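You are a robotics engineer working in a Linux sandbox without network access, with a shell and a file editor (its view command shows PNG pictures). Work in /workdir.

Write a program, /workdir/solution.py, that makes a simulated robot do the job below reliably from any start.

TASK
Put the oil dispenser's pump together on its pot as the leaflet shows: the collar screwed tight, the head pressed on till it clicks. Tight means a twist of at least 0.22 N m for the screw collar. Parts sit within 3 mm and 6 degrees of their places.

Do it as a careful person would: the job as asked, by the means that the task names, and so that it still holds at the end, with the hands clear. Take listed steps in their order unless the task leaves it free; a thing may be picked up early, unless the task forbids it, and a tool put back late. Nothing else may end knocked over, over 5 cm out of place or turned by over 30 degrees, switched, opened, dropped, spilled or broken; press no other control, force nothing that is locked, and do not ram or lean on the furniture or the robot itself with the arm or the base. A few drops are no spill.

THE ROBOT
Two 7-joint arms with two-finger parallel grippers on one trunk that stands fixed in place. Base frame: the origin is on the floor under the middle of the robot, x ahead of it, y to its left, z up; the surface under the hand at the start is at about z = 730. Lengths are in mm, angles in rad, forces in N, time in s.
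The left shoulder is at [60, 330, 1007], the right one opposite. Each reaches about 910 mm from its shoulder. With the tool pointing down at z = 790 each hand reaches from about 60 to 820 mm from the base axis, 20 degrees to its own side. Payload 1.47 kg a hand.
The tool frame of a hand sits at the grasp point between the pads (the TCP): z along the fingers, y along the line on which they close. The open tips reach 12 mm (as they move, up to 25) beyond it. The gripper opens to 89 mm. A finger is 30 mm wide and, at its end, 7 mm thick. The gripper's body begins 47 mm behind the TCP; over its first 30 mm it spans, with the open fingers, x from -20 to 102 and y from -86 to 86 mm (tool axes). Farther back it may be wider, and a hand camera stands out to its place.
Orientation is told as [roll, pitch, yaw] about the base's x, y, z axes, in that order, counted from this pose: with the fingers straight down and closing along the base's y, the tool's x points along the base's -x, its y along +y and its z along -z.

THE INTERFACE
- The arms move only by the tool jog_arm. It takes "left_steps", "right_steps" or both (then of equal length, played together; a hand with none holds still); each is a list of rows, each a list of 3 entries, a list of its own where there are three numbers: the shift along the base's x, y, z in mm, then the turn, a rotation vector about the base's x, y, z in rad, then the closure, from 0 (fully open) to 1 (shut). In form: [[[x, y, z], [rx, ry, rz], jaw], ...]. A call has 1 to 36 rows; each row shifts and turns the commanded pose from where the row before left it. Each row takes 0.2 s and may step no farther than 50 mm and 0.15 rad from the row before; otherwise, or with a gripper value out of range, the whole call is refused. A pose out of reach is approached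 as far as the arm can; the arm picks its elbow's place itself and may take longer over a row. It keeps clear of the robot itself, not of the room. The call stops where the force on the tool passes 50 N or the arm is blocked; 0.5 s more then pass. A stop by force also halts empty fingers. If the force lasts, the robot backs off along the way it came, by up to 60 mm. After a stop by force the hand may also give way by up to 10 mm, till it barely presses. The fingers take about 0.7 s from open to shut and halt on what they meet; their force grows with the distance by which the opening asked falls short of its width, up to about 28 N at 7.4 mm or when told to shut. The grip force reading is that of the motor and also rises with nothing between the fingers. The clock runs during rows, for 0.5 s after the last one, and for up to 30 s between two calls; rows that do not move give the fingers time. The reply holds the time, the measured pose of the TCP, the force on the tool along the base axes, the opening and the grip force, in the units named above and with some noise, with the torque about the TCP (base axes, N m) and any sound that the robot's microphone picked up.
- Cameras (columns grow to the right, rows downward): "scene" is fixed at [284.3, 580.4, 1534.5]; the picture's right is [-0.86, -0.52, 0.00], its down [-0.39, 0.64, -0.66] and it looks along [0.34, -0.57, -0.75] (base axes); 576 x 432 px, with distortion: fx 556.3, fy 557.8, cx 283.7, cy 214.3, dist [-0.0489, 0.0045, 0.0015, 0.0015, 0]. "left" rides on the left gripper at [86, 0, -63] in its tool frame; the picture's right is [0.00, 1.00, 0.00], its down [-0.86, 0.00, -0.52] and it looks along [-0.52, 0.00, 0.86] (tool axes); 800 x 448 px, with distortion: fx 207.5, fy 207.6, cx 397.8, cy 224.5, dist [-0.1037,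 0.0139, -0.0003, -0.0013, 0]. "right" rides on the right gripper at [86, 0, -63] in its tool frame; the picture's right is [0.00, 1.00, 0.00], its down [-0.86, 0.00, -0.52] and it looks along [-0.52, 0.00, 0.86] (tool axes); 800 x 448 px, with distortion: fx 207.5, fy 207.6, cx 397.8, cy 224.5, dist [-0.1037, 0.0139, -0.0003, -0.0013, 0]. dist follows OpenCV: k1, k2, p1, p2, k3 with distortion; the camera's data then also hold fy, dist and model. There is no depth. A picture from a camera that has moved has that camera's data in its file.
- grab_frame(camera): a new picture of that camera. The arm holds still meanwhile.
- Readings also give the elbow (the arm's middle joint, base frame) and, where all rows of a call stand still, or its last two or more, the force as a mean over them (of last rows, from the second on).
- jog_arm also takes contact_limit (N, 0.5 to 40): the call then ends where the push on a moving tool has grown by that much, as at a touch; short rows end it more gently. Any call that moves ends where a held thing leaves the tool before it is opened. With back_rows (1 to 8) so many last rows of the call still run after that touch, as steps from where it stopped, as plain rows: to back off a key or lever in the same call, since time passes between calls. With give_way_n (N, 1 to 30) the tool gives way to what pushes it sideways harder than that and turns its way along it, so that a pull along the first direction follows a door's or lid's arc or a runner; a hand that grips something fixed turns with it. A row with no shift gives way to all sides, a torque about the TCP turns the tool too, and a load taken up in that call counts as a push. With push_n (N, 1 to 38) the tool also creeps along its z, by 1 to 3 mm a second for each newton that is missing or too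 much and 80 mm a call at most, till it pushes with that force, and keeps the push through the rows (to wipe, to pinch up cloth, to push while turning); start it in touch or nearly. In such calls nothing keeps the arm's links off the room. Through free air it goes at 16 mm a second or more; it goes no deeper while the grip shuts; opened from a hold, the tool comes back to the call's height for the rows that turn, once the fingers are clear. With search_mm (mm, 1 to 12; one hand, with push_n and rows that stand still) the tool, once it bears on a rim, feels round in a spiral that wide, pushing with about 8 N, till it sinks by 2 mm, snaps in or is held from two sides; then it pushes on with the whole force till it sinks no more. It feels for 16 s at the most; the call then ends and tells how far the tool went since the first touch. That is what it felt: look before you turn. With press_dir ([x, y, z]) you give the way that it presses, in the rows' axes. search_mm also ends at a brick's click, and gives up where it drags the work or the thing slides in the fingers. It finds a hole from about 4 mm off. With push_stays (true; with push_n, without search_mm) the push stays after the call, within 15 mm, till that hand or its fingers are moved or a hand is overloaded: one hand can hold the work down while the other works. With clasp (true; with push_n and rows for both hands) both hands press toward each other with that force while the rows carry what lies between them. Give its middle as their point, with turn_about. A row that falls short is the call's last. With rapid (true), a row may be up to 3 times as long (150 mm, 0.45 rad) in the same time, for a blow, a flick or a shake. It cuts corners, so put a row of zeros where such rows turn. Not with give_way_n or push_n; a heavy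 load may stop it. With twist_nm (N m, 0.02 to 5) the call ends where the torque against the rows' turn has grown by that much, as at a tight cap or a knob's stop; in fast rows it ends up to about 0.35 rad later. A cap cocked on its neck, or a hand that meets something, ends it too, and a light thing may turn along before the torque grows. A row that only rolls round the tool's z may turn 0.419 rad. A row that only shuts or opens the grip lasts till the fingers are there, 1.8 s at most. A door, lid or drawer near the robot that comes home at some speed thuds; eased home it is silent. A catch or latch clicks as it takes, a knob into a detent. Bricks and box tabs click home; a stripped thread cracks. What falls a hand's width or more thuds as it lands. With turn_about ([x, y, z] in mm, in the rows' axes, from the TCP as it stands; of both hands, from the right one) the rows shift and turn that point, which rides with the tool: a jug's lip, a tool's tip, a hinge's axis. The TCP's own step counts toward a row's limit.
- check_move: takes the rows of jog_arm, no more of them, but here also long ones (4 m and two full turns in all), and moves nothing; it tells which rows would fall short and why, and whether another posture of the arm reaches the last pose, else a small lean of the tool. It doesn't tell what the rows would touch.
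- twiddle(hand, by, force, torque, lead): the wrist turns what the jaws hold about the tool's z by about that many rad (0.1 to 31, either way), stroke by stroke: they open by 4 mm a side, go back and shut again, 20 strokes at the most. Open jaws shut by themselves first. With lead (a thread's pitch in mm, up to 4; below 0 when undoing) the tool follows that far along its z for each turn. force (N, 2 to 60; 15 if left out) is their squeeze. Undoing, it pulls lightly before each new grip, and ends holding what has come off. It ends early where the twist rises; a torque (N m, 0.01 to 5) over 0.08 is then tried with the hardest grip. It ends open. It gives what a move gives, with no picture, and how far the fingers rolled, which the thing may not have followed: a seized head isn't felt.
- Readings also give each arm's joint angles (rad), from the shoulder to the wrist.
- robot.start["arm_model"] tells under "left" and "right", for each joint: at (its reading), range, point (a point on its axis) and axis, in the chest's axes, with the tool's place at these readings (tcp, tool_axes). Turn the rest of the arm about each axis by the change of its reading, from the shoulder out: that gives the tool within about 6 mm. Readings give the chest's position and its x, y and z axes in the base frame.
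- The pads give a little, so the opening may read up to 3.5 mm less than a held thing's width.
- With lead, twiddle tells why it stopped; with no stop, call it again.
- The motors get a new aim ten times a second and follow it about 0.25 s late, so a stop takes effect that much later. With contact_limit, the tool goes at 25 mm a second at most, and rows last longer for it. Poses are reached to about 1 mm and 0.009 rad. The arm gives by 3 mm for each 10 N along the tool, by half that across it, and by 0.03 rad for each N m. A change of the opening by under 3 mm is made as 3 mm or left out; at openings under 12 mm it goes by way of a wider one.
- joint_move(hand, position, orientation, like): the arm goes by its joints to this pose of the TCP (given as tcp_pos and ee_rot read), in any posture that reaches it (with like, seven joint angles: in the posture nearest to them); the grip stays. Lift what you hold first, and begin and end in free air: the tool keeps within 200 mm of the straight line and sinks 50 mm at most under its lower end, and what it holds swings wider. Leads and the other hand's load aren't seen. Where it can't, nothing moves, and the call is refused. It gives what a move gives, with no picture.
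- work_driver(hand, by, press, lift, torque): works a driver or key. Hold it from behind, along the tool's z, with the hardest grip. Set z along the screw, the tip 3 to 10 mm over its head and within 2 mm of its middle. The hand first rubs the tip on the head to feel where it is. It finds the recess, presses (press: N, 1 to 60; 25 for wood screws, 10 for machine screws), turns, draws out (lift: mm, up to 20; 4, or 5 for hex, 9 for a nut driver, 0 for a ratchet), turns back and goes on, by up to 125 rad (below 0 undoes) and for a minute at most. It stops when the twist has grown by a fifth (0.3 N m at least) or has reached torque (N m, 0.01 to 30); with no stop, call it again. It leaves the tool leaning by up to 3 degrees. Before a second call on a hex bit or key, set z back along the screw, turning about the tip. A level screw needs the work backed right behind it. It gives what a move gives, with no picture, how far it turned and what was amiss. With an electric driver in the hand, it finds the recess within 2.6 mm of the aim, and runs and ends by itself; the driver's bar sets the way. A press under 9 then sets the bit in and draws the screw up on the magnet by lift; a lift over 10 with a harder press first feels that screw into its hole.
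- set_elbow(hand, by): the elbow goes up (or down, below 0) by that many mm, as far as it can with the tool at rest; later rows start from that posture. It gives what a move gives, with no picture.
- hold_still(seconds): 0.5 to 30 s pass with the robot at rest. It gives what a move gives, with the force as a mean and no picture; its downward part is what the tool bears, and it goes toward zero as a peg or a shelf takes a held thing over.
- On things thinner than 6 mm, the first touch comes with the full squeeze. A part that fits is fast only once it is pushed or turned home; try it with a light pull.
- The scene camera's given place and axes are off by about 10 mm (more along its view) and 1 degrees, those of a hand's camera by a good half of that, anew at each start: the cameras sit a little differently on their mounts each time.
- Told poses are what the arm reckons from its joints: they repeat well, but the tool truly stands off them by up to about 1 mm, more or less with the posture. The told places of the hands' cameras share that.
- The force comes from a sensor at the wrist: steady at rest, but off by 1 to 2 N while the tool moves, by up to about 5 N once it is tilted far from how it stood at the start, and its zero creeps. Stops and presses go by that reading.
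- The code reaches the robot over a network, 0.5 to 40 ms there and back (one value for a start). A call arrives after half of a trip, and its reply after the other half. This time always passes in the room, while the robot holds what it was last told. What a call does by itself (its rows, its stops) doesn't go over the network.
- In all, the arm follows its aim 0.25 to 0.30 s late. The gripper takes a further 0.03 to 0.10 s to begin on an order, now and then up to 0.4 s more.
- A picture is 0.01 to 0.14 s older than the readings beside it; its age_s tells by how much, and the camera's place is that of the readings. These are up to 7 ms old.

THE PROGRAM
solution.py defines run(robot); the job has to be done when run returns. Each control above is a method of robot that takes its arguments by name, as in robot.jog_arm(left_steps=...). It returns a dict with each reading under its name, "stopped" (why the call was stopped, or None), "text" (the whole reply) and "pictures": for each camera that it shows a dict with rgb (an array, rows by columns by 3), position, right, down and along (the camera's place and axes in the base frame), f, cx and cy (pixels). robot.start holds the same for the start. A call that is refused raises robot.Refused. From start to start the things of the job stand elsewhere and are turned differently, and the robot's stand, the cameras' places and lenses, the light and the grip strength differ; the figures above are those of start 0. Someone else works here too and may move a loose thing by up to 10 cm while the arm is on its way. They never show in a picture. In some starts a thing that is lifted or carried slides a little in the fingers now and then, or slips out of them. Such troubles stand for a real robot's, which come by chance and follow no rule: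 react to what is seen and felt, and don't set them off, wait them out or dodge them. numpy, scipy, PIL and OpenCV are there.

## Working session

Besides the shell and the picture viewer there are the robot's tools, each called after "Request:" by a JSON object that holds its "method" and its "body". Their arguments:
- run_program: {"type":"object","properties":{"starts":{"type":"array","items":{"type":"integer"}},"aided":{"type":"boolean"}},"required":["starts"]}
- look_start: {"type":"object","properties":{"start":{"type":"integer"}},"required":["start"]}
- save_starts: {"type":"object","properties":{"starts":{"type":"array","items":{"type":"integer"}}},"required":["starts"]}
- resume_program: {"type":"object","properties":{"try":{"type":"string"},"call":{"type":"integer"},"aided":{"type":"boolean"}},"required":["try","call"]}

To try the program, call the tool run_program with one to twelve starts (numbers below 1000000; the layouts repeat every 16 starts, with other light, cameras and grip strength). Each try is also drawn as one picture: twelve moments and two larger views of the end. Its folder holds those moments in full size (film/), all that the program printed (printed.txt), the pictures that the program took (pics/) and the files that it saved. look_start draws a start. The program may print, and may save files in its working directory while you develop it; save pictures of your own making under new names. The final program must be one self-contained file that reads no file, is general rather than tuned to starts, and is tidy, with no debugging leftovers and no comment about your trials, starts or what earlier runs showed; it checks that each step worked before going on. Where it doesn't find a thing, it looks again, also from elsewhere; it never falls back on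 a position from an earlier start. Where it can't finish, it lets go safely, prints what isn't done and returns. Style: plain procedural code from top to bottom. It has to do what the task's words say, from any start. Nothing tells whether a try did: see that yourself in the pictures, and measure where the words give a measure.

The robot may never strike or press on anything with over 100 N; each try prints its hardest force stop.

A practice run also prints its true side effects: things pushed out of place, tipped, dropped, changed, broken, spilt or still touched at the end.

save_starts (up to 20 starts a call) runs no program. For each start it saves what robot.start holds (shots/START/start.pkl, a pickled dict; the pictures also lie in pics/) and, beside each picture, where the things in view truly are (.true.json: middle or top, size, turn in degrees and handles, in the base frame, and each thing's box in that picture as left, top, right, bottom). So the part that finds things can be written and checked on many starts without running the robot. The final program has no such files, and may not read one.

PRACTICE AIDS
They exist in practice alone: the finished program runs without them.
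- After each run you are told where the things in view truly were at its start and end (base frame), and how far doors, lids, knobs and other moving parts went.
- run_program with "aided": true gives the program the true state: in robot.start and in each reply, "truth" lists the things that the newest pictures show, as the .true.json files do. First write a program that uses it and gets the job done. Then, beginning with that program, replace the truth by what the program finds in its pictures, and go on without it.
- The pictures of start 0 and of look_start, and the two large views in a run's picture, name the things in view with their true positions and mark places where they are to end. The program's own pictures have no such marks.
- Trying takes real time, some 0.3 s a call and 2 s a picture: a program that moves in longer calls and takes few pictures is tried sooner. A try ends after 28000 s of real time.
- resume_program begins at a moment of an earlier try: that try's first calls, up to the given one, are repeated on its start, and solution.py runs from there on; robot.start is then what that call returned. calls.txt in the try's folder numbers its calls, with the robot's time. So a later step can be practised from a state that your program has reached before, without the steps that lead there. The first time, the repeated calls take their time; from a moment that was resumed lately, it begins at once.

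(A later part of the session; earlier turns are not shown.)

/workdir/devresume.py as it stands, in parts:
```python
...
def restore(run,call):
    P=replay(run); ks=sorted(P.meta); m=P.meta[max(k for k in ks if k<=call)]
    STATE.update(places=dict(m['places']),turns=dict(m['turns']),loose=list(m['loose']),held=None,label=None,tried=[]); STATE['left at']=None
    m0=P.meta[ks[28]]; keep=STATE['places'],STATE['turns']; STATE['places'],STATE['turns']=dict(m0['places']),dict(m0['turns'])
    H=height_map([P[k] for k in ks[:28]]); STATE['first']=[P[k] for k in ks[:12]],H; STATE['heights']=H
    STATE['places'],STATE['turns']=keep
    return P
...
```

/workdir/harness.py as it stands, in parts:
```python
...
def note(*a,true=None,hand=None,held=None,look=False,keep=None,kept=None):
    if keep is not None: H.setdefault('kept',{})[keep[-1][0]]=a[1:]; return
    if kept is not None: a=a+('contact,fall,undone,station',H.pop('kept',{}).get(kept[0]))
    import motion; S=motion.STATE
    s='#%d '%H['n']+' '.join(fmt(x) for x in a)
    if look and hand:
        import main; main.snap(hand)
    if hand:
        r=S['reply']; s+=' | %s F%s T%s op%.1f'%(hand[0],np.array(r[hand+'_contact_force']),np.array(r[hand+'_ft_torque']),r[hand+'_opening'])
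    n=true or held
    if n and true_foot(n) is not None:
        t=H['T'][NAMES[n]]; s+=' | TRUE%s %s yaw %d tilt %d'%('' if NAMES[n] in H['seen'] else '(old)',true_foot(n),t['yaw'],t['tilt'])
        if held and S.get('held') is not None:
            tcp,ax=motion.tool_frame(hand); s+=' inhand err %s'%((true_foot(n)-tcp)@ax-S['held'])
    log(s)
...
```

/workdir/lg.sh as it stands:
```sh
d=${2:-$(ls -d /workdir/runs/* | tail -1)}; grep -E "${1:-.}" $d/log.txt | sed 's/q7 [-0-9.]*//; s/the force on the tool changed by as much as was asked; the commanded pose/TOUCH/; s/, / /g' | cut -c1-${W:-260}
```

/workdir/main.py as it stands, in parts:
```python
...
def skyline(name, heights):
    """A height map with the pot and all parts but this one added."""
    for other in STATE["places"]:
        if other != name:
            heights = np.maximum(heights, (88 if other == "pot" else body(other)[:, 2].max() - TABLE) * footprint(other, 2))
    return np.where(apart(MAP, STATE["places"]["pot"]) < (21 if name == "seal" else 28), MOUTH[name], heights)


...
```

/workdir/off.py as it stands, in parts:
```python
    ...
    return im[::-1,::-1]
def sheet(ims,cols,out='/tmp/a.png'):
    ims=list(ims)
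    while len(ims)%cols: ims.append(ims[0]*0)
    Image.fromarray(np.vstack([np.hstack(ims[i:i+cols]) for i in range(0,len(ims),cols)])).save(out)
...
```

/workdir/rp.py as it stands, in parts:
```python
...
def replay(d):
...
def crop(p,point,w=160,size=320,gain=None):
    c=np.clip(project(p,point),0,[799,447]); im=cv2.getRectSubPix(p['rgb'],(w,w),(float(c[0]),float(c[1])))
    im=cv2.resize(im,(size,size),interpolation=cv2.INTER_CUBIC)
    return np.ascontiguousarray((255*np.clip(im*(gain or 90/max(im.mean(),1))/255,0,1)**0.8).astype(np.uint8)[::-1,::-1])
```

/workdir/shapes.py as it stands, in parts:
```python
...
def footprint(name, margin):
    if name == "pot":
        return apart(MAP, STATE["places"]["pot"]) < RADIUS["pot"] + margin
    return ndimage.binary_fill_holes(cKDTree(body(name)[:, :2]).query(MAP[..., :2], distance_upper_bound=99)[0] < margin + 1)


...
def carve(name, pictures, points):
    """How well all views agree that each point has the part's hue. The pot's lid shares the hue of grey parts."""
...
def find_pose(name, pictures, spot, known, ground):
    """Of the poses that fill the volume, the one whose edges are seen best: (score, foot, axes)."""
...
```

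Request:
{"method": "run_program", "body": {"starts": [117,111,103,107,112,116], "aided": true}}

```text
start 117: the program ran to its end; ended at 2400 s after 1559 calls; force stops 0; side effects: none; picture: runs/036_start117/film.png
truly, at the start (base frame, mm): dispenser pot middle [641.0, -18.0, 784.0], turned -85.0 degrees; neck seal middle [525.0, 10.0, 736.0], turned -164.0 degrees; pump barrel middle [707.0, 228.0, 785.0], turned -156.0 degrees; valve ball middle [635.0, 206.0, 737.0], turned 149.0 degrees; pump spring middle [609.0, -129.0, 755.0], turned 12.0 degrees; pump plunger middle [613.0, 116.0, 773.0], turned -91.0 degrees; screw collar middle [410.0, -222.0, 748.0], turned -166.0 degrees; pump head middle [523.0, -247.0, 743.0], turned 16.0 degrees; ball rest middle [546.0, -130.0, 734.0], turned 90.0 degrees; strainer cover middle [656.0, -380.0, 777.0], turned 90.0 degrees; new mesh middle [586.0, -430.0, 761.0], turned 90.0 degrees; drying block middle [613.0, 116.0, 743.0], turned -91.0 degrees
truly, at the end (base frame, mm): dispenser pot middle [641.0, -18.0, 784.0], turned -85.0 degrees; neck seal middle [640.0, -9.0, 847.0], turned 27.0 degrees; pump barrel middle [707.0, 228.0, 785.0], turned -156.0 degrees; valve ball middle [635.0, 206.0, 737.0], turned 149.0 degrees; pump spring middle [609.0, -129.0, 755.0], turned 12.0 degrees; pump plunger middle [613.0, 116.0, 773.0], turned -91.0 degrees; screw collar middle [410.0, -222.0, 748.0], turned -166.0 degrees; pump head middle [523.0, -247.0, 743.0], turned 16.0 degrees; thumb nut middle [536.0, -490.0, 738.0], turned 90.0 degrees; new mesh middle [586.0, -430.0, 761.0], turned 90.0 degrees; strainer cover middle [656.0, -380.0, 777.0], turned 90.0 degrees
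Looking again: injected drop.
Looking again: the left arm was stopped (stopped in row 6 (left hand): the held thing left the tool; the commanded pose is now the measured one).
Looking again: the seal has slid in the fingers.
Looking again: the seal is not in its place.
Looking again: the seal is not in its place.
Looking again: the seal is not in its place.
Looking again: the seal is not in its place.
Looking again: the seal is not in its place.
Looking again: the seal is not in its place.
Looking again: the seal is not in its place.
Looking again: the seal is not in its place.
Looking again: the seal is not in its place.
Looking again: the seal is not in its place.
Not done: the seal could not be put in. Still to be put in: seal, barrel, ball, spring, plunger, collar, head.

start 111: the program ran to its end; ended at 1206 s after 825 calls; force stops 0; side effects: none; picture: runs/036_start111/film.png
truly, at the start (base frame, mm): dispenser pot middle [590.0, 57.0, 784.0], turned -98.0 degrees; neck seal middle [571.0, -204.0, 736.0], turned -20.0 degrees; pump barrel middle [410.0, 188.0, 785.0], turned 63.0 degrees; valve ball middle [457.0, -178.0, 737.0], turned 82.0 degrees; pump spring middle [694.0, 134.0, 755.0], turned 16.0 degrees; pump plunger middle [601.0, 202.0, 773.0], turned -94.0 degrees; screw collar middle [408.0, -112.0, 748.0], turned 76.0 degrees; pump head middle [449.0, 54.0, 743.0], turned 111.0 degrees; ball rest middle [496.0, -80.0, 734.0], turned 90.0 degrees; drying block middle [601.0, 202.0, 743.0], turned -94.0 degrees; strainer cover middle [606.0, -330.0, 777.0], turned 90.0 degrees; new mesh middle [536.0, -380.0, 761.0], turned 90.0 degrees; clogged mesh middle [686.0, -330.0, 761.0], turned 90.0 degrees; thumb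 nut middle [486.0, -440.0, 738.0], turned 90.0 degrees; leaflet middle [836.0, -15.0, 863.0], turned -94.0 degrees; mesh retainer middle [656.0, -420.0, 737.0], turned 90.0 degrees
truly, at the end (base frame, mm): dispenser pot middle [590.0, 57.0, 784.0], turned -98.0 degrees; neck seal middle [590.0, 57.0, 836.0], turned -140.0 degrees; pump barrel middle [591.0, 57.0, 803.0], turned -72.0 degrees; valve ball middle [457.0, -178.0, 737.0], turned 82.0 degrees; pump spring middle [694.0, 134.0, 755.0], turned 16.0 degrees; pump plunger middle [601.0, 202.0, 773.0], turned -94.0 degrees; screw collar middle [408.0, -112.0, 748.0], turned 76.0 degrees; pump head middle [449.0, 54.0, 743.0], turned 111.0 degrees; thumb nut middle [486.0, -440.0, 738.0], turned 90.0 degrees; new mesh middle [536.0, -380.0, 761.0], turned 90.0 degrees; small coconut oil bottle middle [406.0, 637.0, 788.0], turned -110.0 degrees; strainer cover middle [606.0, -330.0, 777.0], turned 90.0 degrees; small coconut oil bottle middle [486.0, 637.0, 788.0], turned -90.0 degrees; small coconut oil bottle middle [566.0, 637.0, 788.0], turned -70.0 degrees; drying block middle [601.0, 202.0, 743.0], turned -94.0 degrees
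Looking again: injected drop.
Looking again: the left arm was stopped (stopped in row 9 (left hand): the held thing left the tool; the commanded pose is now the measured one).
Looking again: injected drop.
Looking again: the right arm was stopped (stopped in row 4 (right hand): the held thing left the tool; the commanded pose is now the measured one).
Not done: practice ends. Still to be put in: ball, spring, plunger, collar, head.

start 103: the program ran to its end; ended at 639 s after 476 calls; force stops 0; side effects: none; picture: runs/036_start103/film.png
truly, at the start (base frame, mm): dispenser pot middle [554.0, -95.0, 784.0], turned -100.0 degrees; neck seal middle [483.0, -369.0, 736.0], turned 172.0 degrees; pump barrel middle [445.0, 22.0, 785.0], turned -174.0 degrees; valve ball middle [444.0, -74.0, 737.0], turned -67.0 degrees; pump spring middle [662.0, -75.0, 755.0], turned 69.0 degrees; pump plunger middle [613.0, 50.0, 773.0], turned -94.0 degrees; screw collar middle [682.0, -137.0, 748.0], turned -21.0 degrees; pump head middle [356.0, -268.0, 743.0], turned -21.0 degrees; ball rest middle [496.0, -230.0, 734.0], turned 90.0 degrees; strainer cover middle [606.0, -480.0, 777.0], turned 90.0 degrees; drying block middle [613.0, 50.0, 743.0], turned -94.0 degrees; new mesh middle [536.0, -530.0, 761.0], turned 90.0 degrees; clogged mesh middle [686.0, -480.0, 761.0], turned 90.0 degrees; thumb nut middle [486.0, -590.0, 738.0], turned 90.0 degrees; mesh retainer middle [656.0, -570.0, 737.0], turned 90.0 degrees; small coconut oil bottle middle [406.0, 487.0, 788.0], turned -110.0 degrees
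truly, at the end (base frame, mm): dispenser pot middle [554.0, -95.0, 784.0], turned -100.0 degrees; neck seal middle [554.0, -96.0, 837.0], turned -93.0 degrees; pump barrel middle [554.0, -95.0, 803.0], turned -169.0 degrees; valve ball middle [444.0, -74.0, 737.0], turned -67.0 degrees; pump spring middle [662.0, -75.0, 755.0], turned 69.0 degrees; pump plunger middle [613.0, 50.0, 773.0], turned -94.0 degrees; screw collar middle [682.0, -137.0, 748.0], turned -21.0 degrees; pump head middle [356.0, -268.0, 743.0], turned -21.0 degrees; small coconut oil bottle middle [406.0, 487.0, 788.0], turned -110.0 degrees; small coconut oil bottle middle [486.0, 487.0, 788.0], turned -90.0 degrees; small coconut oil bottle middle [566.0, 487.0, 788.0], turned -70.0 degrees; new mesh middle [536.0, -530.0, 761.0], turned 90.0 degrees; green price rail middle [506.0, 558.0, 756.0], turned 0.0 degrees; ball rest middle [496.0, -230.0, 734.0], turned 90.0 degrees; strainer cover middle [606.0, -480.0, 777.0], turned 90.0 degrees; sign board middle [506.0, 600.0, 769.0], turned 0.0 degrees
Looking again: injected drop.
Looking again: injected drop.
Not done: practice ends. Still to be put in: ball, spring, plunger, collar, head.

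start 107: the program ran to its end; ended at 1007 s after 696 calls; force stops 0; side effects: none; picture: runs/036_start107/film.png
truly, at the start (base frame, mm): dispenser pot middle [597.0, 100.0, 784.0], turned 2.0 degrees; neck seal middle [525.0, -181.0, 736.0], turned 40.0 degrees; pump barrel middle [468.0, 102.0, 785.0], turned -127.0 degrees; valve ball middle [546.0, -125.0, 737.0], turned -72.0 degrees; pump spring middle [404.0, 27.0, 755.0], turned 22.0 degrees; pump plunger middle [571.0, 284.0, 773.0], turned -53.0 degrees; screw collar middle [609.0, -68.0, 748.0], turned 88.0 degrees; pump head middle [463.0, -103.0, 743.0], turned -95.0 degrees; ball rest middle [496.0, -30.0, 734.0], turned 90.0 degrees; drying block middle [571.0, 284.0, 743.0], turned -53.0 degrees; strainer cover middle [606.0, -280.0, 777.0], turned 90.0 degrees; new mesh middle [536.0, -330.0, 761.0], turned 90.0 degrees; clogged mesh middle [686.0, -280.0, 761.0], turned 90.0 degrees; thumb nut middle [486.0, -390.0, 738.0], turned 90.0 degrees; mesh retainer middle [656.0, -370.0, 737.0], turned 90.0 degrees
truly, at the end (base frame, mm): dispenser pot middle [623.0, 39.0, 784.0], turned 2.0 degrees; neck seal middle [623.0, 39.0, 836.0], turned 84.0 degrees; pump barrel middle [624.0, 38.0, 803.0], turned -77.0 degrees; valve ball middle [707.0, -224.0, 737.0], turned 166.0 degrees; pump spring middle [404.0, 27.0, 755.0], turned 22.0 degrees; pump plunger middle [571.0, 284.0, 773.0], turned -53.0 degrees; screw collar middle [609.0, -68.0, 748.0], turned 88.0 degrees; pump head middle [463.0, -103.0, 743.0], turned -95.0 degrees; thumb nut middle [486.0, -390.0, 738.0], turned 90.0 degrees; new mesh middle [536.0, -330.0, 761.0], turned 90.0 degrees; strainer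 cover middle [606.0, -281.0, 777.0], turned 90.0 degrees; drying block middle [571.0, 284.0, 743.0], turned -53.0 degrees; small coconut oil bottle middle [406.0, 687.0, 788.0], turned -110.0 degrees; small coconut oil bottle middle [486.0, 687.0, 788.0], turned -90.0 degrees
Looking again: injected drop.
Looking again: injected drop.
Looking again: the barrel jams.
Not done: practice ends. Still to be put in: ball, spring, plunger, collar, head.

start 112: the program ran to its end; ended at 874 s after 573 calls; force stops 0; side effects: none; picture: runs/036_start112/film.png
truly, at the start (base frame, mm): dispenser pot middle [560.0, 92.0, 784.0], turned -96.0 degrees; neck seal middle [414.0, 129.0, 736.0], turned -118.0 degrees; pump barrel middle [700.0, 90.0, 785.0], turned 73.0 degrees; valve ball middle [709.0, -4.0, 737.0], turned 124.0 degrees; pump spring middle [392.0, 13.0, 755.0], turned 52.0 degrees; pump plunger middle [589.0, 270.0, 773.0], turned -104.0 degrees; screw collar middle [598.0, -47.0, 748.0], turned -77.0 degrees; pump head middle [453.0, -125.0, 743.0], turned 19.0 degrees; strainer cover middle [606.0, -280.0, 777.0], turned 90.0 degrees; ball rest middle [496.0, -30.0, 734.0], turned 90.0 degrees; new mesh middle [536.0, -330.0, 761.0], turned 90.0 degrees; drying block middle [589.0, 270.0, 743.0], turned -104.0 degrees; thumb nut middle [486.0, -390.0, 738.0], turned 90.0 degrees; clogged mesh middle [686.0, -280.0, 761.0], turned 90.0 degrees; mesh retainer middle [656.0, -370.0, 737.0], turned 90.0 degrees
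truly, at the end (base frame, mm): dispenser pot middle [560.0, 92.0, 784.0], turned -96.0 degrees; neck seal middle [560.0, 92.0, 836.0], turned 74.0 degrees; pump barrel middle [560.0, 92.0, 802.0], turned 81.0 degrees; valve ball middle [709.0, -4.0, 737.0], turned 124.0 degrees; pump spring middle [374.0, -37.0, 739.0], turned -36.0 degrees; pump plunger middle [589.0, 270.0, 773.0], turned -104.0 degrees; screw collar middle [598.0, -47.0, 748.0], turned -77.0 degrees; pump head middle [453.0, -125.0, 743.0], turned 19.0 degrees; thumb nut middle [486.0, -390.0, 738.0], turned 90.0 degrees; new mesh middle [536.0, -330.0, 761.0], turned 90.0 degrees; strainer cover middle [606.0, -280.0, 777.0], turned 90.0 degrees; drying block middle [589.0, 270.0, 743.0], turned -104.0 degrees
Looking again: injected drop.
Looking again: injected drop.
Not done: practice ends. Still to be put in: ball, spring, plunger, collar, head.

start 116: the program ran to its end; ended at 1010 s after 689 calls; force stops 0; side effects: none; picture: runs/036_start116/film.png
truly, at the start (base frame, mm): dispenser pot middle [438.0, -51.0, 784.0], turned 105.0 degrees; neck seal middle [740.0, -147.0, 736.0], turned -71.0 degrees; pump barrel middle [641.0, 153.0, 785.0], turned 55.0 degrees; valve ball middle [625.0, -239.0, 737.0], turned 94.0 degrees; pump spring middle [644.0, -171.0, 755.0], turned -68.0 degrees; pump plunger middle [640.0, 60.0, 773.0], turned -96.0 degrees; screw collar middle [581.0, -41.0, 748.0], turned -83.0 degrees; pump head middle [656.0, -362.0, 743.0], turned 86.0 degrees; drying block middle [640.0, 60.0, 743.0], turned -96.0 degrees; ball rest middle [546.0, -180.0, 734.0], turned 90.0 degrees; strainer cover middle [656.0, -430.0, 777.0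], turned 90.0 degrees; new mesh middle [586.0, -480.0, 761.0], turned 90.0 degrees
truly, at the end (base frame, mm): dispenser pot middle [438.0, -51.0, 784.0], turned 105.0 degrees; neck seal middle [439.0, -50.0, 836.0], turned -41.0 degrees; pump barrel middle [440.0, -50.0, 803.0], turned 24.0 degrees; valve ball middle [625.0, -239.0, 737.0], turned 94.0 degrees; pump spring middle [644.0, -171.0, 755.0], turned -68.0 degrees; pump plunger middle [640.0, 59.0, 773.0], turned -96.0 degrees; screw collar middle [581.0, -41.0, 748.0], turned -83.0 degrees; pump head middle [656.0, -362.0, 743.0], turned 86.0 degrees; new mesh middle [586.0, -480.0, 761.0], turned 90.0 degrees; thumb nut middle [536.0, -540.0, 738.0], turned 90.0 degrees; strainer cover middle [656.0, -430.0, 777.0], turned 90.0 degrees; small coconut oil bottle middle [616.0, 537.0, 788.0], turned -70.0 degrees; ball rest middle [546.0, -180.0, 734.0], turned 90.0 degrees; sign board middle [556.0, 650.0, 769.0], turned 0.0 degrees
Looking again: injected drop.
Looking again: injected drop.
Not done: practice ends. Still to be put in: ball, spring, plunger, collar, head.
```

```bash
cd /workdir; W=215 ./lg.sh "SETBACK|rescue|pose|MOVED|put |inspect|set down|DROPPED|gripped|spot|peck|pressed|slide|track" runs/036_start117 | head -64 | sed 's/contact,fall,undone,station//; s/PUSH (-inf -inf)//; s/ F\[.*op/ op/'
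```

```text
#100 gripped seal [ 0.29  0.   26.78] 0.00 | r op41.1 | TRUE [525.   9. 730.] yaw -163 tilt 0 inhand err [-0.07  0.2  -0.18]
#109   MOVED neck seal [525.0 9.0 736.0] -> [472.0 127.0 736.0] tilt 180
#108 DROPPED seal | r op0.0 | TRUE [472. 127. 730.] yaw -105 tilt 180
#109 SETBACK injected drop | r op0.0 | TRUE [472. 127. 730.] yaw -105 tilt 180
#168 pose seal 1.00 [471.55 127.04 742.48] [ 0.  0. -1.] [-0.3   0.95  0.  ] | TRUE [472. 127. 730.] yaw -105 tilt 180
#168 rescue seal (-4.92 1.69 left [473.74 129.78 763.33] 4.04 0.55 30)   (6 9.67 1.34 4.00)
#181 gripped seal [ 8.36 -0.   20.  ] -2.59 | l op30.0 | TRUE [472. 127. 730.] yaw -105 tilt 180 inhand err [ 6.73  0.08 10.51]
#183   jog_arm t=276 ['heard: thud' 'stopped in row 6 (left hand): the held thing left the tool; the commanded pose is now the measured one']
#183 SETBACK the left arm was stopped (stopped in row 6 (left hand): the held thing left the tool; the commanded pose is now the measured one) | l op0.0 | TRUE [471. 127. 730.]
#246 pose seal 0.99 [471.05 127.   742.48] [-0. -0. -1.] [ 0.98  0.18 -0.  ] | TRUE [471. 127. 730.] yaw -62 tilt 180
#246 rescue seal (-7.15 2.29 left [456.92 124.37 759.05] 0.18 0.20 30)   (6 0.00 1.69 4.00)
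#261 gripped seal [-10.99   0.    19.15] -2.94 | l op29.7 | TRUE [471. 127. 730.] yaw -62 tilt 180 inhand err [ 2.51  0.33 12.23]
#265 track [ 0.  0. -0.] 0.00 0.58 0.58
#265 slide [0. 0. 0.] 0.00 | l op29.7 | TRUE [471. 128. 971.] yaw -62 tilt 180 inhand err [ 2.16  0.69 11.89]
#265 spot (153.32 4.19 428.61 195.28 768.35) 748  (31.56 102.45 4.50)
#273   MOVED neck seal [471.0 128.0 977.0] -> [439.0 213.0 751.0] tilt 97
#272 set down [-0.21 -0.68  0.05] -1.25 -1.25 | l op29.7 | TRUE [439. 213. 725.] yaw 152 tilt 97 inhand err [-23.43  -0.14  14.75]
#278   MOVED neck seal [439.0 213.0 751.0] -> [452.0 235.0 736.0] tilt 180
#343 pose seal 1.03 [451.96 234.47 742.49] [ 0.  0. -1.] [-0.23  0.97  0.  ] | TRUE [452. 235. 730.] yaw 166 tilt 180
#343 rescue seal (-5.99 1.80 left [452.48 235.33 763.57] 4.17 0.45 30)   (6 8.45 1.44 4.00)
#356 gripped seal [ 7.87 -0.   20.3 ] -2.69 | l op29.7 | TRUE [452. 235. 730.] yaw 166 tilt 180 inhand err [ 5.85 -0.59 11.05]
#360 track [ 0.  0. -0.] 0.00 0.55 0.55
#360 slide [0. 0. 0.] 0.00 | l op29.7 | TRUE [452. 235. 966.] yaw 166 tilt 180 inhand err [ 5.87  0.23 11.16]
#360 spot (153.32 4.19 425.08 189.19 751.84) 742  (30.16 102.45 4.50)
#367   MOVED neck seal [452.0 235.0 972.0] -> [440.0 214.0 757.0] tilt 83
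#366 set down [ 0.72 -0.19  3.96] -1.24 -1.25 | l op29.7 | TRUE [440. 214. 731.] yaw 148 tilt 83 inhand err [-22.09  -0.29  14.9 ]
#372   MOVED neck seal [440.0 214.0 757.0] -> [418.0 181.0 736.0] tilt 0
#438 pose seal 1.07 [417.87 181.02 730.2 ] [0. 0. 1.] [-0.96  0.29  0.  ] | TRUE [418. 181. 730.] yaw 135 tilt 0
#464 gripped seal [-0.1 -0.  27.2] -0.00 | l op41.7 | TRUE [418. 182. 730.] yaw 135 tilt 0 inhand err [-0.22  0.7  -0.11]
#473 track [ 0.  0. -1.] 0.00 0.53 0.43
#473 slide [ 0.  0. -1.] 0.00 | l op40.8 | TRUE [640. -19. 860.] yaw 125 tilt 0 inhand err [-0.5  -0.07  0.5 ]
#473 SETBACK the seal has slid in the fingers | l op40.8 | TRUE [640. -18. 861.] yaw 125 tilt 0
#477 track [0. 0. 0.] 0.00 0.53 0.53
#477 slide [0. 0. 0.] 0.00 | l op40.8 | TRUE [620.  -7. 972.] yaw 125 tilt 0 inhand err [-0.03  0.94  0.89]
#477 spot (154.92 4.83 523.99 252.10 756.36) 792  (56.54 104.00 5.00)
#484   MOVED neck seal [620.0 -7.0 979.0] -> [525.0 252.0 736.0] tilt 0
#483 set down [ 0.61 -0.3  -0.16] 0.00 0.00 | l op40.8 | TRUE [525. 252. 730.] yaw 43 tilt 0 inhand err [ 0.3   0.42 -0.  ]
#554 pose seal 1.08 [524.51 252.17 730.2 ] [ 0. -0.  1.] [ 0.75 -0.66 -0.  ] | TRUE [525. 253. 730.] yaw 43 tilt 0
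#578 gripped seal [ 0.12 -0.   26.52] 0.01 | l op41.1 | TRUE [525. 253. 730.] yaw 43 tilt 0 inhand err [-0.42  0.64  0.38]
#587 track [ 0.  0. -9.] 0.00 0.04 0.00
#587 slide [0. 0. 0.] 0.00 | l op38.4 | TRUE [640. -19. 901.] yaw 32 tilt 0 inhand err [  0.92   0.3  -41.22]
#591 peck depth 98.1 (0.00 0.00 0) | l op38.4
#591 put seal depth 98.1 | l op38.4
#600 inspect seal [ -0.74   1.15 110.19] [-0.01 -0.01  1.  ] support 0.26 | TRUE [640.  -9. 821.] yaw 27 tilt 53
#600 SETBACK the seal is not in its place | r op88.8 | TRUE [640.  -9. 821.] yaw 27 tilt 53
#662 pose seal 0.25 [657.07   3.92 837.67] [-0.88 -0.46  0.11] [ 0.39 -0.83 -0.39] | TRUE [640.  -9. 821.] yaw 27 tilt 53
#698 pose seal 0.22 [657.91   5.24 839.73] [-0.75 -0.66 -0.09] [ 0.66 -0.75 -0.03] | TRUE [640.  -9. 821.] yaw 27 tilt 53
#707 inspect seal [ -0.44   1.17 109.7 ] [-0.01 -0.01  1.  ] support 0.26 | TRUE [640.  -9. 821.] yaw 27 tilt 53
#707 SETBACK the seal is not in its place | r op88.8 | TRUE [640.  -9. 821.] yaw 27 tilt 53
#767 pose seal 0.25 [658.77   3.51 838.02] [-0.91 -0.41  0.07] [ 0.37 -0.87 -0.32] | TRUE [640.  -9. 821.] yaw 27 tilt 53
#804 pose seal 0.23 [658.53   3.97 839.42] [-0.75 -0.66 -0.06] [ 0.66 -0.75  0.01] | TRUE [640.  -9. 821.] yaw 27 tilt 53
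#813 inspect seal [ -0.33   1.08 109.73] [-0.01 -0.02  1.  ] support 0.27 | TRUE [640.  -9. 821.] yaw 27 tilt 53
#813 SETBACK the seal is not in its place | r op88.8 | TRUE [640.  -9. 821.] yaw 27 tilt 53
#874 pose seal 0.25 [658.27   3.86 837.94] [-0.9  -0.44  0.08] [ 0.38 -0.85 -0.35] | TRUE [640.  -9. 821.] yaw 27 tilt 53
#911 pose seal 0.21 [661.43 -10.81 833.8 ] [-0.8   0.54  0.26] [-0.6  -0.74 -0.31] | TRUE [640.  -9. 821.] yaw 27 tilt 53
#920 inspect seal [ -0.44   1.16 109.77] [-0.01 -0.01  1.  ] support 0.25 | TRUE [640.  -9. 821.] yaw 27 tilt 53
#920 SETBACK the seal is not in its place | r op88.8 | TRUE [640.  -9. 821.] yaw 27 tilt 53
#980 pose seal 0.25 [658.81  -4.81 834.75] [-0.95  0.01  0.31] [-0.12 -0.93 -0.34] | TRUE [640.  -9. 821.] yaw 27 tilt 53
#1015 pose seal 0.21 [657.39 -14.03 832.41] [-0.64  0.69  0.34] [-0.77 -0.57 -0.3 ] | TRUE [640.  -9. 821.] yaw 27 tilt 53
#1024 inspect seal [ -0.5    0.95 109.33] [-0.01 -0.01  1.  ] support 0.26 | TRUE [640.  -9. 821.] yaw 27 tilt 53
#1024 SETBACK the seal is not in its place | r op88.8 | TRUE [640.  -9. 821.] yaw 27 tilt 53
#1085 pose seal 0.25 [658.7    4.7  839.12] [-0.86 -0.51 -0.04] [ 0.5  -0.82 -0.29] | TRUE [640.  -9. 821.] yaw 27 tilt 53
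#1122 pose seal 0.21 [661.23 -10.81 833.42] [-0.8   0.53  0.27] [-0.59 -0.75 -0.29] | TRUE [640.  -9. 821.] yaw 27 tilt 53
#1131 inspect seal [ -0.82   1.   110.53] [-0.   -0.01  1.  ] support 0.26 | TRUE [640.  -9. 821.] yaw 27 tilt 53
```

```bash
cd /workdir && for s in 112 107; do echo == $s; W=200 ./lg.sh "SETBACK|rescue|MOVED|put |set down|DROPPED|spot|pushed" runs/036_start$s | head -24 | sed 's/contact,fall,undone,station//; s/PUSH (-inf -inf)//; s/ F\[.*op/ op/' | cut -c1-170; done
```

```text
== 112
#106   MOVED neck seal [414.0 129.0 736.0] -> [395.0 13.0 736.0] tilt 0
#106   MOVED pump spring [392.0 13.0 755.0] -> [374.0 -37.0 739.0] tilt 90
#105 DROPPED seal | l op0.0 | TRUE [395.  13. 730.] yaw -4 tilt 0
#106 SETBACK injected drop | l op0.0 | TRUE [395.  13. 730.] yaw -4 tilt 0
#194 rescue seal (-54.39 -8.93 left [408.09  13.46 758.85] 3.14 0.20 41.60) PUSH (12.88 3.61 right [365.68  46.64 761.79] 4.97 0.35 [62.79 16.82  0.  ])  (5 1.43 0.00 12.
#206 pushed | r op0.0 | TRUE [395.  13. 730.] yaw -5 tilt 0
#298 rescue seal (-54.83 -9.06 left [407.96  13.33 758.86] 3.14 0.20 41.60) PUSH (12.43 3.56 right [433.02  -6.22 761.47] 6.54 -0.30 [-16.82  62.79   0.  ])  (5 1.43 0.00
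#310   MOVED neck seal [395.0 13.0 736.0] -> [376.0 65.0 736.0] tilt 0
#309 pushed | r op0.0 | TRUE [376.  65. 730.] yaw -5 tilt 0
#419 put seal depth 105.1 | r op41.2
#466   MOVED pump barrel [700.0 90.0 786.0] -> [677.0 92.0 786.0] tilt 0
#465 DROPPED barrel | l op0.0 | TRUE [677.  92. 730.] yaw 80 tilt 0
#466 SETBACK injected drop | l op0.0 | TRUE [677.  92. 730.] yaw 80 tilt 0
#564 put barrel depth 17.1 | l op24.1
== 107
#41   MOVED dispenser pot [597.0 100.0 784.0] -> [620.0 45.0 784.0] tilt 0
#156   MOVED neck seal [525.0 -181.0 736.0] -> [514.0 -78.0 736.0] tilt 0
#156   MOVED valve ball [546.0 -125.0 737.0] -> [707.0 -224.0 737.0] tilt 94
#155 DROPPED seal | r op0.0 | TRUE [514. -78. 730.] yaw -16 tilt 0
#156 SETBACK injected drop | r op0.0 | TRUE [514. -78. 730.] yaw -16 tilt 0
#291 put seal depth 107.0 | l op40.8
#338   MOVED pump barrel [468.0 102.0 786.0] -> [540.0 74.0 786.0] tilt 16
#337 DROPPED barrel | l op0.0 | TRUE [540.  74. 725.] yaw -127 tilt 16
#338 SETBACK injected drop | l op0.0 | TRUE [540.  74. 725.] yaw -127 tilt 16
#471 put barrel depth 84.2 | l op24.4
#471 SETBACK the barrel jams | l op24.4 | TRUE [603.  38. 810.] yaw -121 tilt 24
#475 spot (153.56 4.53 447.92 131.58 859.23) 444  (78.26 96.33 5.00)
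#482   MOVED pump barrel [605.0 38.0 929.0] -> [451.0 148.0 785.0] tilt 22
#481 set down [ 0.08 -0.38 -3.23] 0.00 0.00 | l op24.4 | TRUE [451. 148. 723.] yaw 136 tilt 22 inhand err [16.64 -0.75  5.14]
#487   MOVED pump barrel [451.0 148.0 785.0] -> [448.0 115.0 747.0] tilt 85
#548 rescue barrel (33.50 10.63 left [447.67 100.22 767.4 ] 1.46 0.20 24.40)   (30 0.00 0.06 55.00)
#566 spot (152.60 4.48 395.86 306.33 803.34) 432  (42.44 100.00 4.50)
#574   MOVED pump barrel [449.0 115.0 979.0] -> [400.0 324.0 786.0] tilt 2
#573 set down [0.04 0.47 0.76] -1.25 -1.25 | l op23.6 | TRUE [400. 324. 729.] yaw -57 tilt 2 inhand err [-3.11 -0.17  0.31]
#687 put barrel depth 17.5 | l op24.0
```

```bash
cd /workdir && cat > /tmp/v.py <<'E'
import sys; sys.path.insert(0,'/workdir')
from rp import *
P=replay(sys.argv[1]); a,b=int(sys.argv[2]),int(sys.argv[3]); ims=[]
for k in sorted(P.meta):
    if a<=k<=b:
        im=np.ascontiguousarray(P[k]['rgb'][::-1,::-1][:,220:580]); cv2.putText(im,'#%d op%.1f'%(k,P.meta[k]['opening']),(5,18),0,.6,(255,255,0),1); ims.append(im)
while len(ims)%4: ims.append(ims[0]*0)
Image.fromarray(np.vstack([np.hstack(ims[i:i+4]) for i in range(0,len(ims),4)])).save('/tmp/a.png')
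E
python /tmp/v.py 036_start117 568 601; awk '$1>=576 && $1<=592' runs/036_start117/joints.txt | cut -c1-130; grep -E "^#(57[5-9]|58[0-9]|59[0-2]) " runs/036_start117/log.txt | cut -c1-200
```

```text
576 l [525. 252. 757.] [-0.01 -0.    0.25] [ 0.05  0.38  0.11  2.24 -0.07  0.52 -2.67] [ 215.  316. 1261.]
577 l [525. 252. 757.] [-0.01 -0.01  0.25] [ 0.05  0.37  0.11  2.25 -0.07  0.52 -2.67] [ 215.  316. 1261.]
579 l [525. 252. 807.] [-0.01 -0.    0.25] [ 0.04  0.25  0.13  2.24 -0.05  0.65 -2.69] [ 184.  319. 1278.]
580 l [525. 253. 960.] [0.   0.   0.25] [ 0.02  0.02  0.14  2.05 -0.    1.08 -2.72] [ 116.  321. 1299.]
581 l [612. -47. 959.] [-0.   -0.01 -0.02] [ 0.47  0.77  0.24  0.97 -0.17  1.41 -2.49] [ 269.  209. 1182.]
582 l [627. -56. 886.] [ 0.   -0.01 -0.02] [ 0.48  0.89  0.24  0.98 -0.19  1.29 -2.48] [ 285.  200. 1152.]
584 l [628.  35. 886.] [-0.    0.   -0.02] [ 0.3   0.68  0.25  1.34 -0.17  1.15 -2.59] [ 269.  251. 1204.]
586 l [641. -19. 886.] [ 0.   -0.01 -0.02] [ 0.4   0.84  0.25  1.06 -0.2   1.26 -2.53] [ 287.  219. 1164.]
588 l [640. -18. 868.] [ 0.   -0.01 -0.02] [ 0.4   0.85  0.25  1.1  -0.2   1.21 -2.53] [ 289.  220. 1162.]
589 l [641. -18. 867.] [ 0.   -0.01 -0.02] [ 0.4   0.85  0.25  1.1  -0.2   1.21 -2.53] [ 289.  220. 1162.]
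590 l [641. -19. 868.] [ 0.   -0.01 -0.02] [ 0.4   0.85  0.25  1.09 -0.2   1.22 -2.53] [ 289.  219. 1161.]
591 l [641. -19. 854.] [ 0.   -0.01 -0.02] [ 0.4   0.86  0.25  1.11 -0.21  1.18 -2.52] [ 291.  220. 1159.]
592 l [641. -19. 857.] [ 0.01 -0.01 -0.02] [ 0.4   0.87  0.25  1.1  -0.21  1.19 -2.52] [ 291.  218. 1158.]
#578 gripped seal [ 0.12 -0.   26.52] 0.01 | l F[0.5 0.1 0.3] T[0.   0.07 0.02] op41.1 | TRUE [525. 253. 730.] yaw 43 tilt 0 inhand err [-0.42  0.64  0.38]
#587 pot [640.73 -18.38 729.78] (0.76 0.76 0.80) | TRUE [641. -18. 730.] yaw -85 tilt 0
#587 track [ 0.  0. -9.] 0.00 0.04 0.00
#587 slide [0. 0. 0.] 0.00 | l F[0.5 0.1 0.2] T[-0.01  0.07  0.02] op38.4 | TRUE [640. -19. 901.] yaw 32 tilt 0 inhand err [  0.92   0.3  -41.22]
#591 lower 99 depth 98.1 [-0.01 -0.17 98.  ] | l F[0.5 0.1 0.1] T[-0.02  0.07  0.01] op38.4
#591 peck depth 98.1 (0.00 0.00 0) | l F[0.5 0.1 0.1] T[-0.02  0.07  0.01] op38.4
#591 put seal depth 98.1 | l F[0.5 0.1 0.1] T[-0.02  0.07  0.01] op38.4
```

View /tmp/a.png

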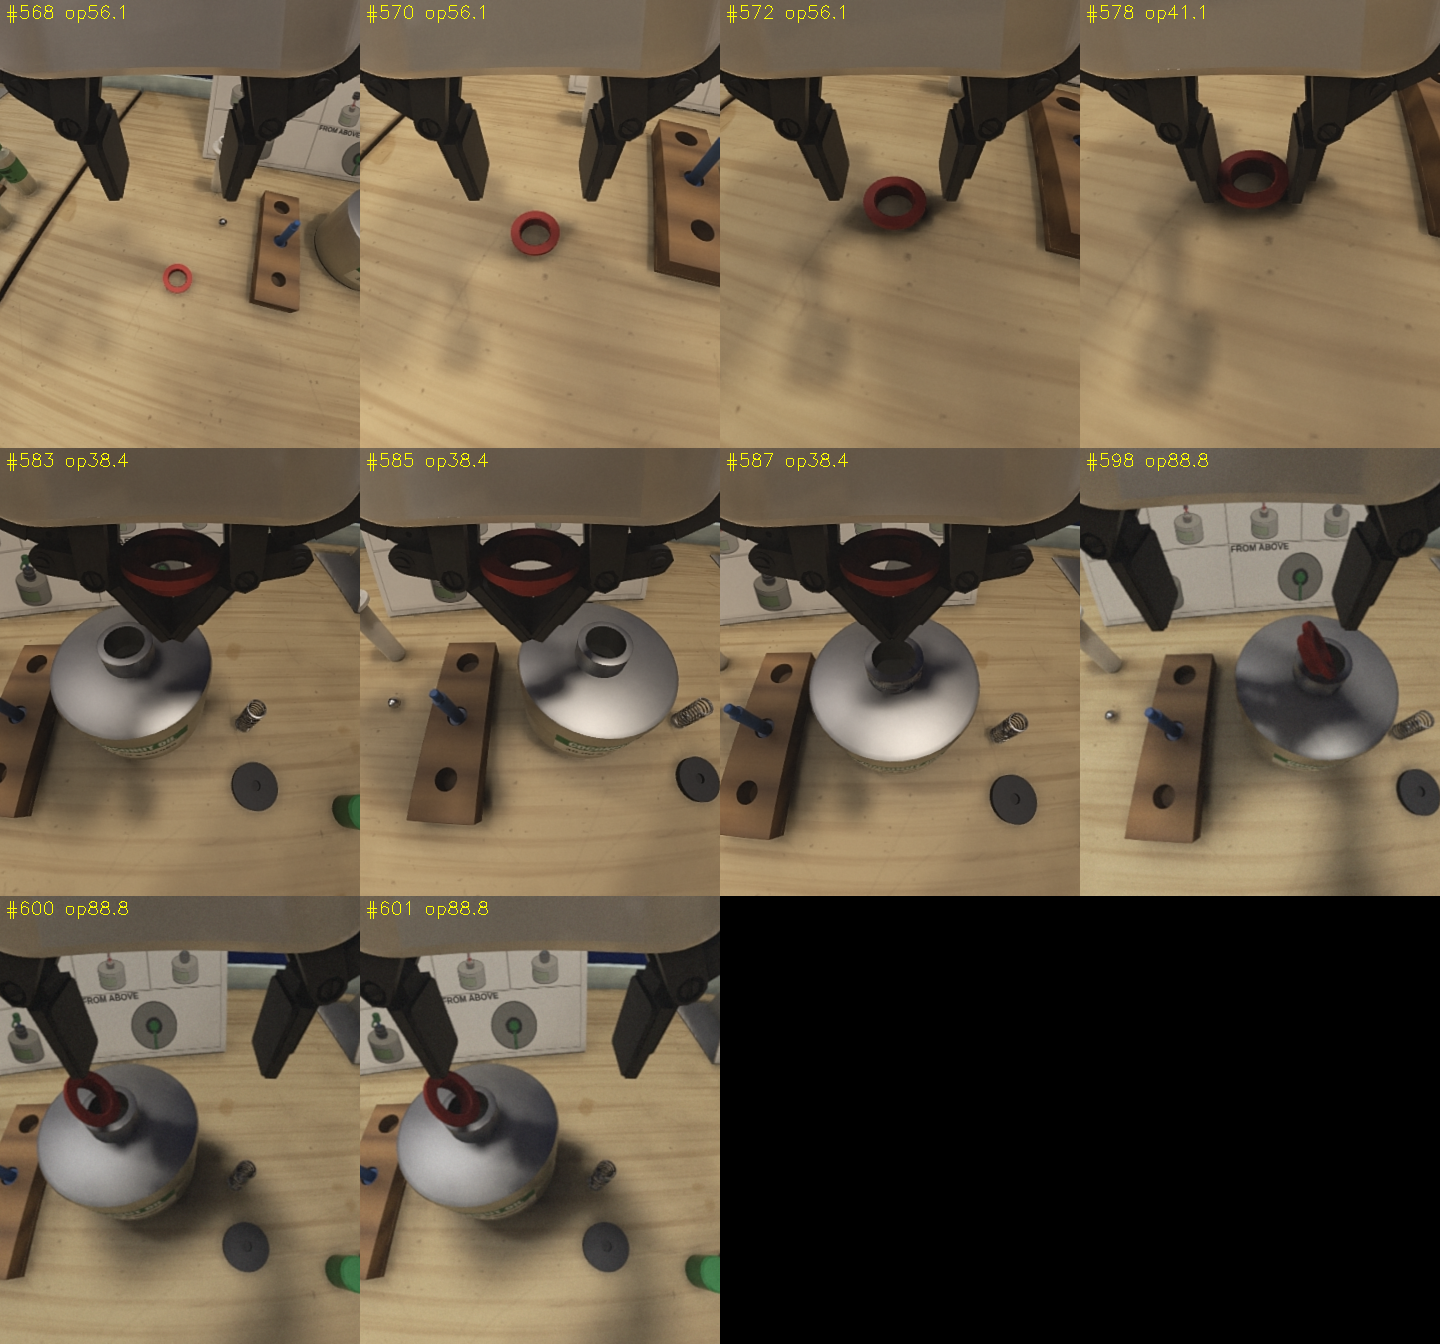

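```bash
cd /workdir; python - <<'E'
import glob,re,collections,numpy as np
D=collections.defaultdict(list)
for f in sorted(glob.glob('/workdir/runs/0[23]*/log.txt')):
    if int(f.split('/')[-2][:3])<27: continue
    part=None
    for l in open(f):
        m=re.match(r'#\d+ gripped (\w+)',l)
        if m: part=m[1]
        if ' track ' in l:
            a=l.split(); D[part].append((max(float(a[-1]),float(a[-2])),f.split('/')[-2][:3]+f.split('/')[-2][9:]+a[0]))
for p,v in D.items():
    v.sort(); print(p,len(v),'median %.2f'%v[len(v)//2][0],v[:6])
E
grep -E "^#(6[0-9][0-9]) (blob|find|standing)" runs/036_start117/log.txt | cut -c1-150 | head -20
```

```text
seal 35 median 0.56 [(0.04, '036117#587'), (0.43, '02759#203'), (0.49, '036103#185'), (0.5, '036111#273'), (0.51, '036107#287'), (0.52, '030111#109')]
head 30 median 0.41 [(0.33, '02759#712'), (0.34, '029105#696'), (0.34, '030111#892'), (0.35, '033117#501'), (0.37, '029108#623'), (0.37, '029109#488')]
spring 19 median 0.28 [(0.18, '029103#336'), (0.18, '033121#363'), (0.19, '029105#372'), (0.2, '033117#271'), (0.22, '030116#247'), (0.24, '02768#250')]
barrel 31 median 0.45 [(0.21, '036107#475'), (0.24, '036116#475'), (0.3, '036107#434'), (0.38, '029103#250'), (0.41, '029105#161'), (0.41, '033121#156')]
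plunger 21 median 0.38 [(0.31, '02768#293'), (0.32, '029103#373'), (0.34, '029109#287'), (0.35, '029105#413'), (0.35, '029110#292'), (0.35, '030116#518')]
collar 20 median 0.45 [(0.38, '029103#451'), (0.38, '033121#440'), (0.41, '029107#333'), (0.42, '02768#346'), (0.42, '029105#454'), (0.42, '029109#329')]
#630 find pot (([634. -16. 730.] 0.89) ([664. -22. 730.] 0.64))
#630 find barrel (([709. 227. 730.] 0.80) ([ 841. -376.  730.] 0.44))
#630 find ball (([637. 206. 730.] 0.87) ([ 646. -355.  730.] 0.33))
#630 find spring (([ 610. -127.  730.] 0.65) ([ 583. -418.  730.] 0.38))
#630 find plunger (([613. 116. 736.] 0.83) ([ 778. -391.  736.] 0.24))
#630 find collar (([ 412. -223.  730.] 0.77) ([ 547. -130.  730.] 0.40))
#630 find head (([ 517. -223.  730.] 0.83) ([ 811. -433.  730.] 0.13))
#630 find seal ()
#630 blob seal [652. -16. 828.] 0.37
#630 blob seal [668.  12. 828.] 0.11
#662 standing? seal [652. -16. 730.] 0.00 | TRUE [640.  -9. 821.] yaw 27 tilt 53
#698 standing? seal [668.  12. 730.] 0.00 | TRUE [640.  -9. 821.] yaw 27 tilt 53
```

```bash
cd /workdir && cat > /tmp/neck.py <<'E'
import sys; sys.path.insert(0,'/workdir')
from rp import *
import devresume, shapes
harness.log=lambda *a:None
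P=devresume.restore('036_start117',662); name='seal'
ks=[k for k in sorted(P.meta) if 631<k<=662]; views=[P[k] for k in ks]; print(ks,[P.meta[k]['T']['neck seal'] for k in ks[-1:]])
pot=STATE['places']['pot']; print(pot)
STATE['places'].pop('seal',None)
ground=27*(STATE['heights']==27)+88*footprint('pot',0); known=skyline(name,STATE['first'][1])
for spot in ([652,-16,828.],[640,-9,847.]):
    r=find_pose(name,views,np.array(spot),known,ground); print(spot,r[0],r[1],r[2][:,2])
ims=[crop(v,np.array([640,-9,847.]),100,260) for v in views]
g=np.array([600,-50,800.])+np.indices((40,40,40)).transpose(1,2,3,0)*2.0
vol=carve(name,views,g); print(vol.max())
sl=[cv2.resize(np.dstack([(vol[:,:,k]*230).clip(0,255).astype(np.uint8)]*3),(260,260),interpolation=0) for k in range(14,35,3)]
Image.fromarray(np.vstack([np.hstack(ims),np.hstack(sl)])).save('/tmp/a.png')
E
python /tmp/neck.py
```

```text
[635, 639, 643, 648, 653, 658, 662] [{'name': 'neck seal', 'centre': [640.0, -9.0, 847.0], 'size': [42.0, 42.0, 12.0], 'yaw': 27.0, 'tilt': 53, 'foot_top_z': [821.0, 874.0]}]
[640.64 -18.62 730.  ]
[652, -16, 828.0] 0.2508691238654735 [657.07   3.92 837.67] [-0.88 -0.46  0.11]
[640, -9, 847.0] 0.5131182029498906 [640.13  -4.64 843.68] [ 0.05 -0.78  0.63]
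1.0012853058311653
```

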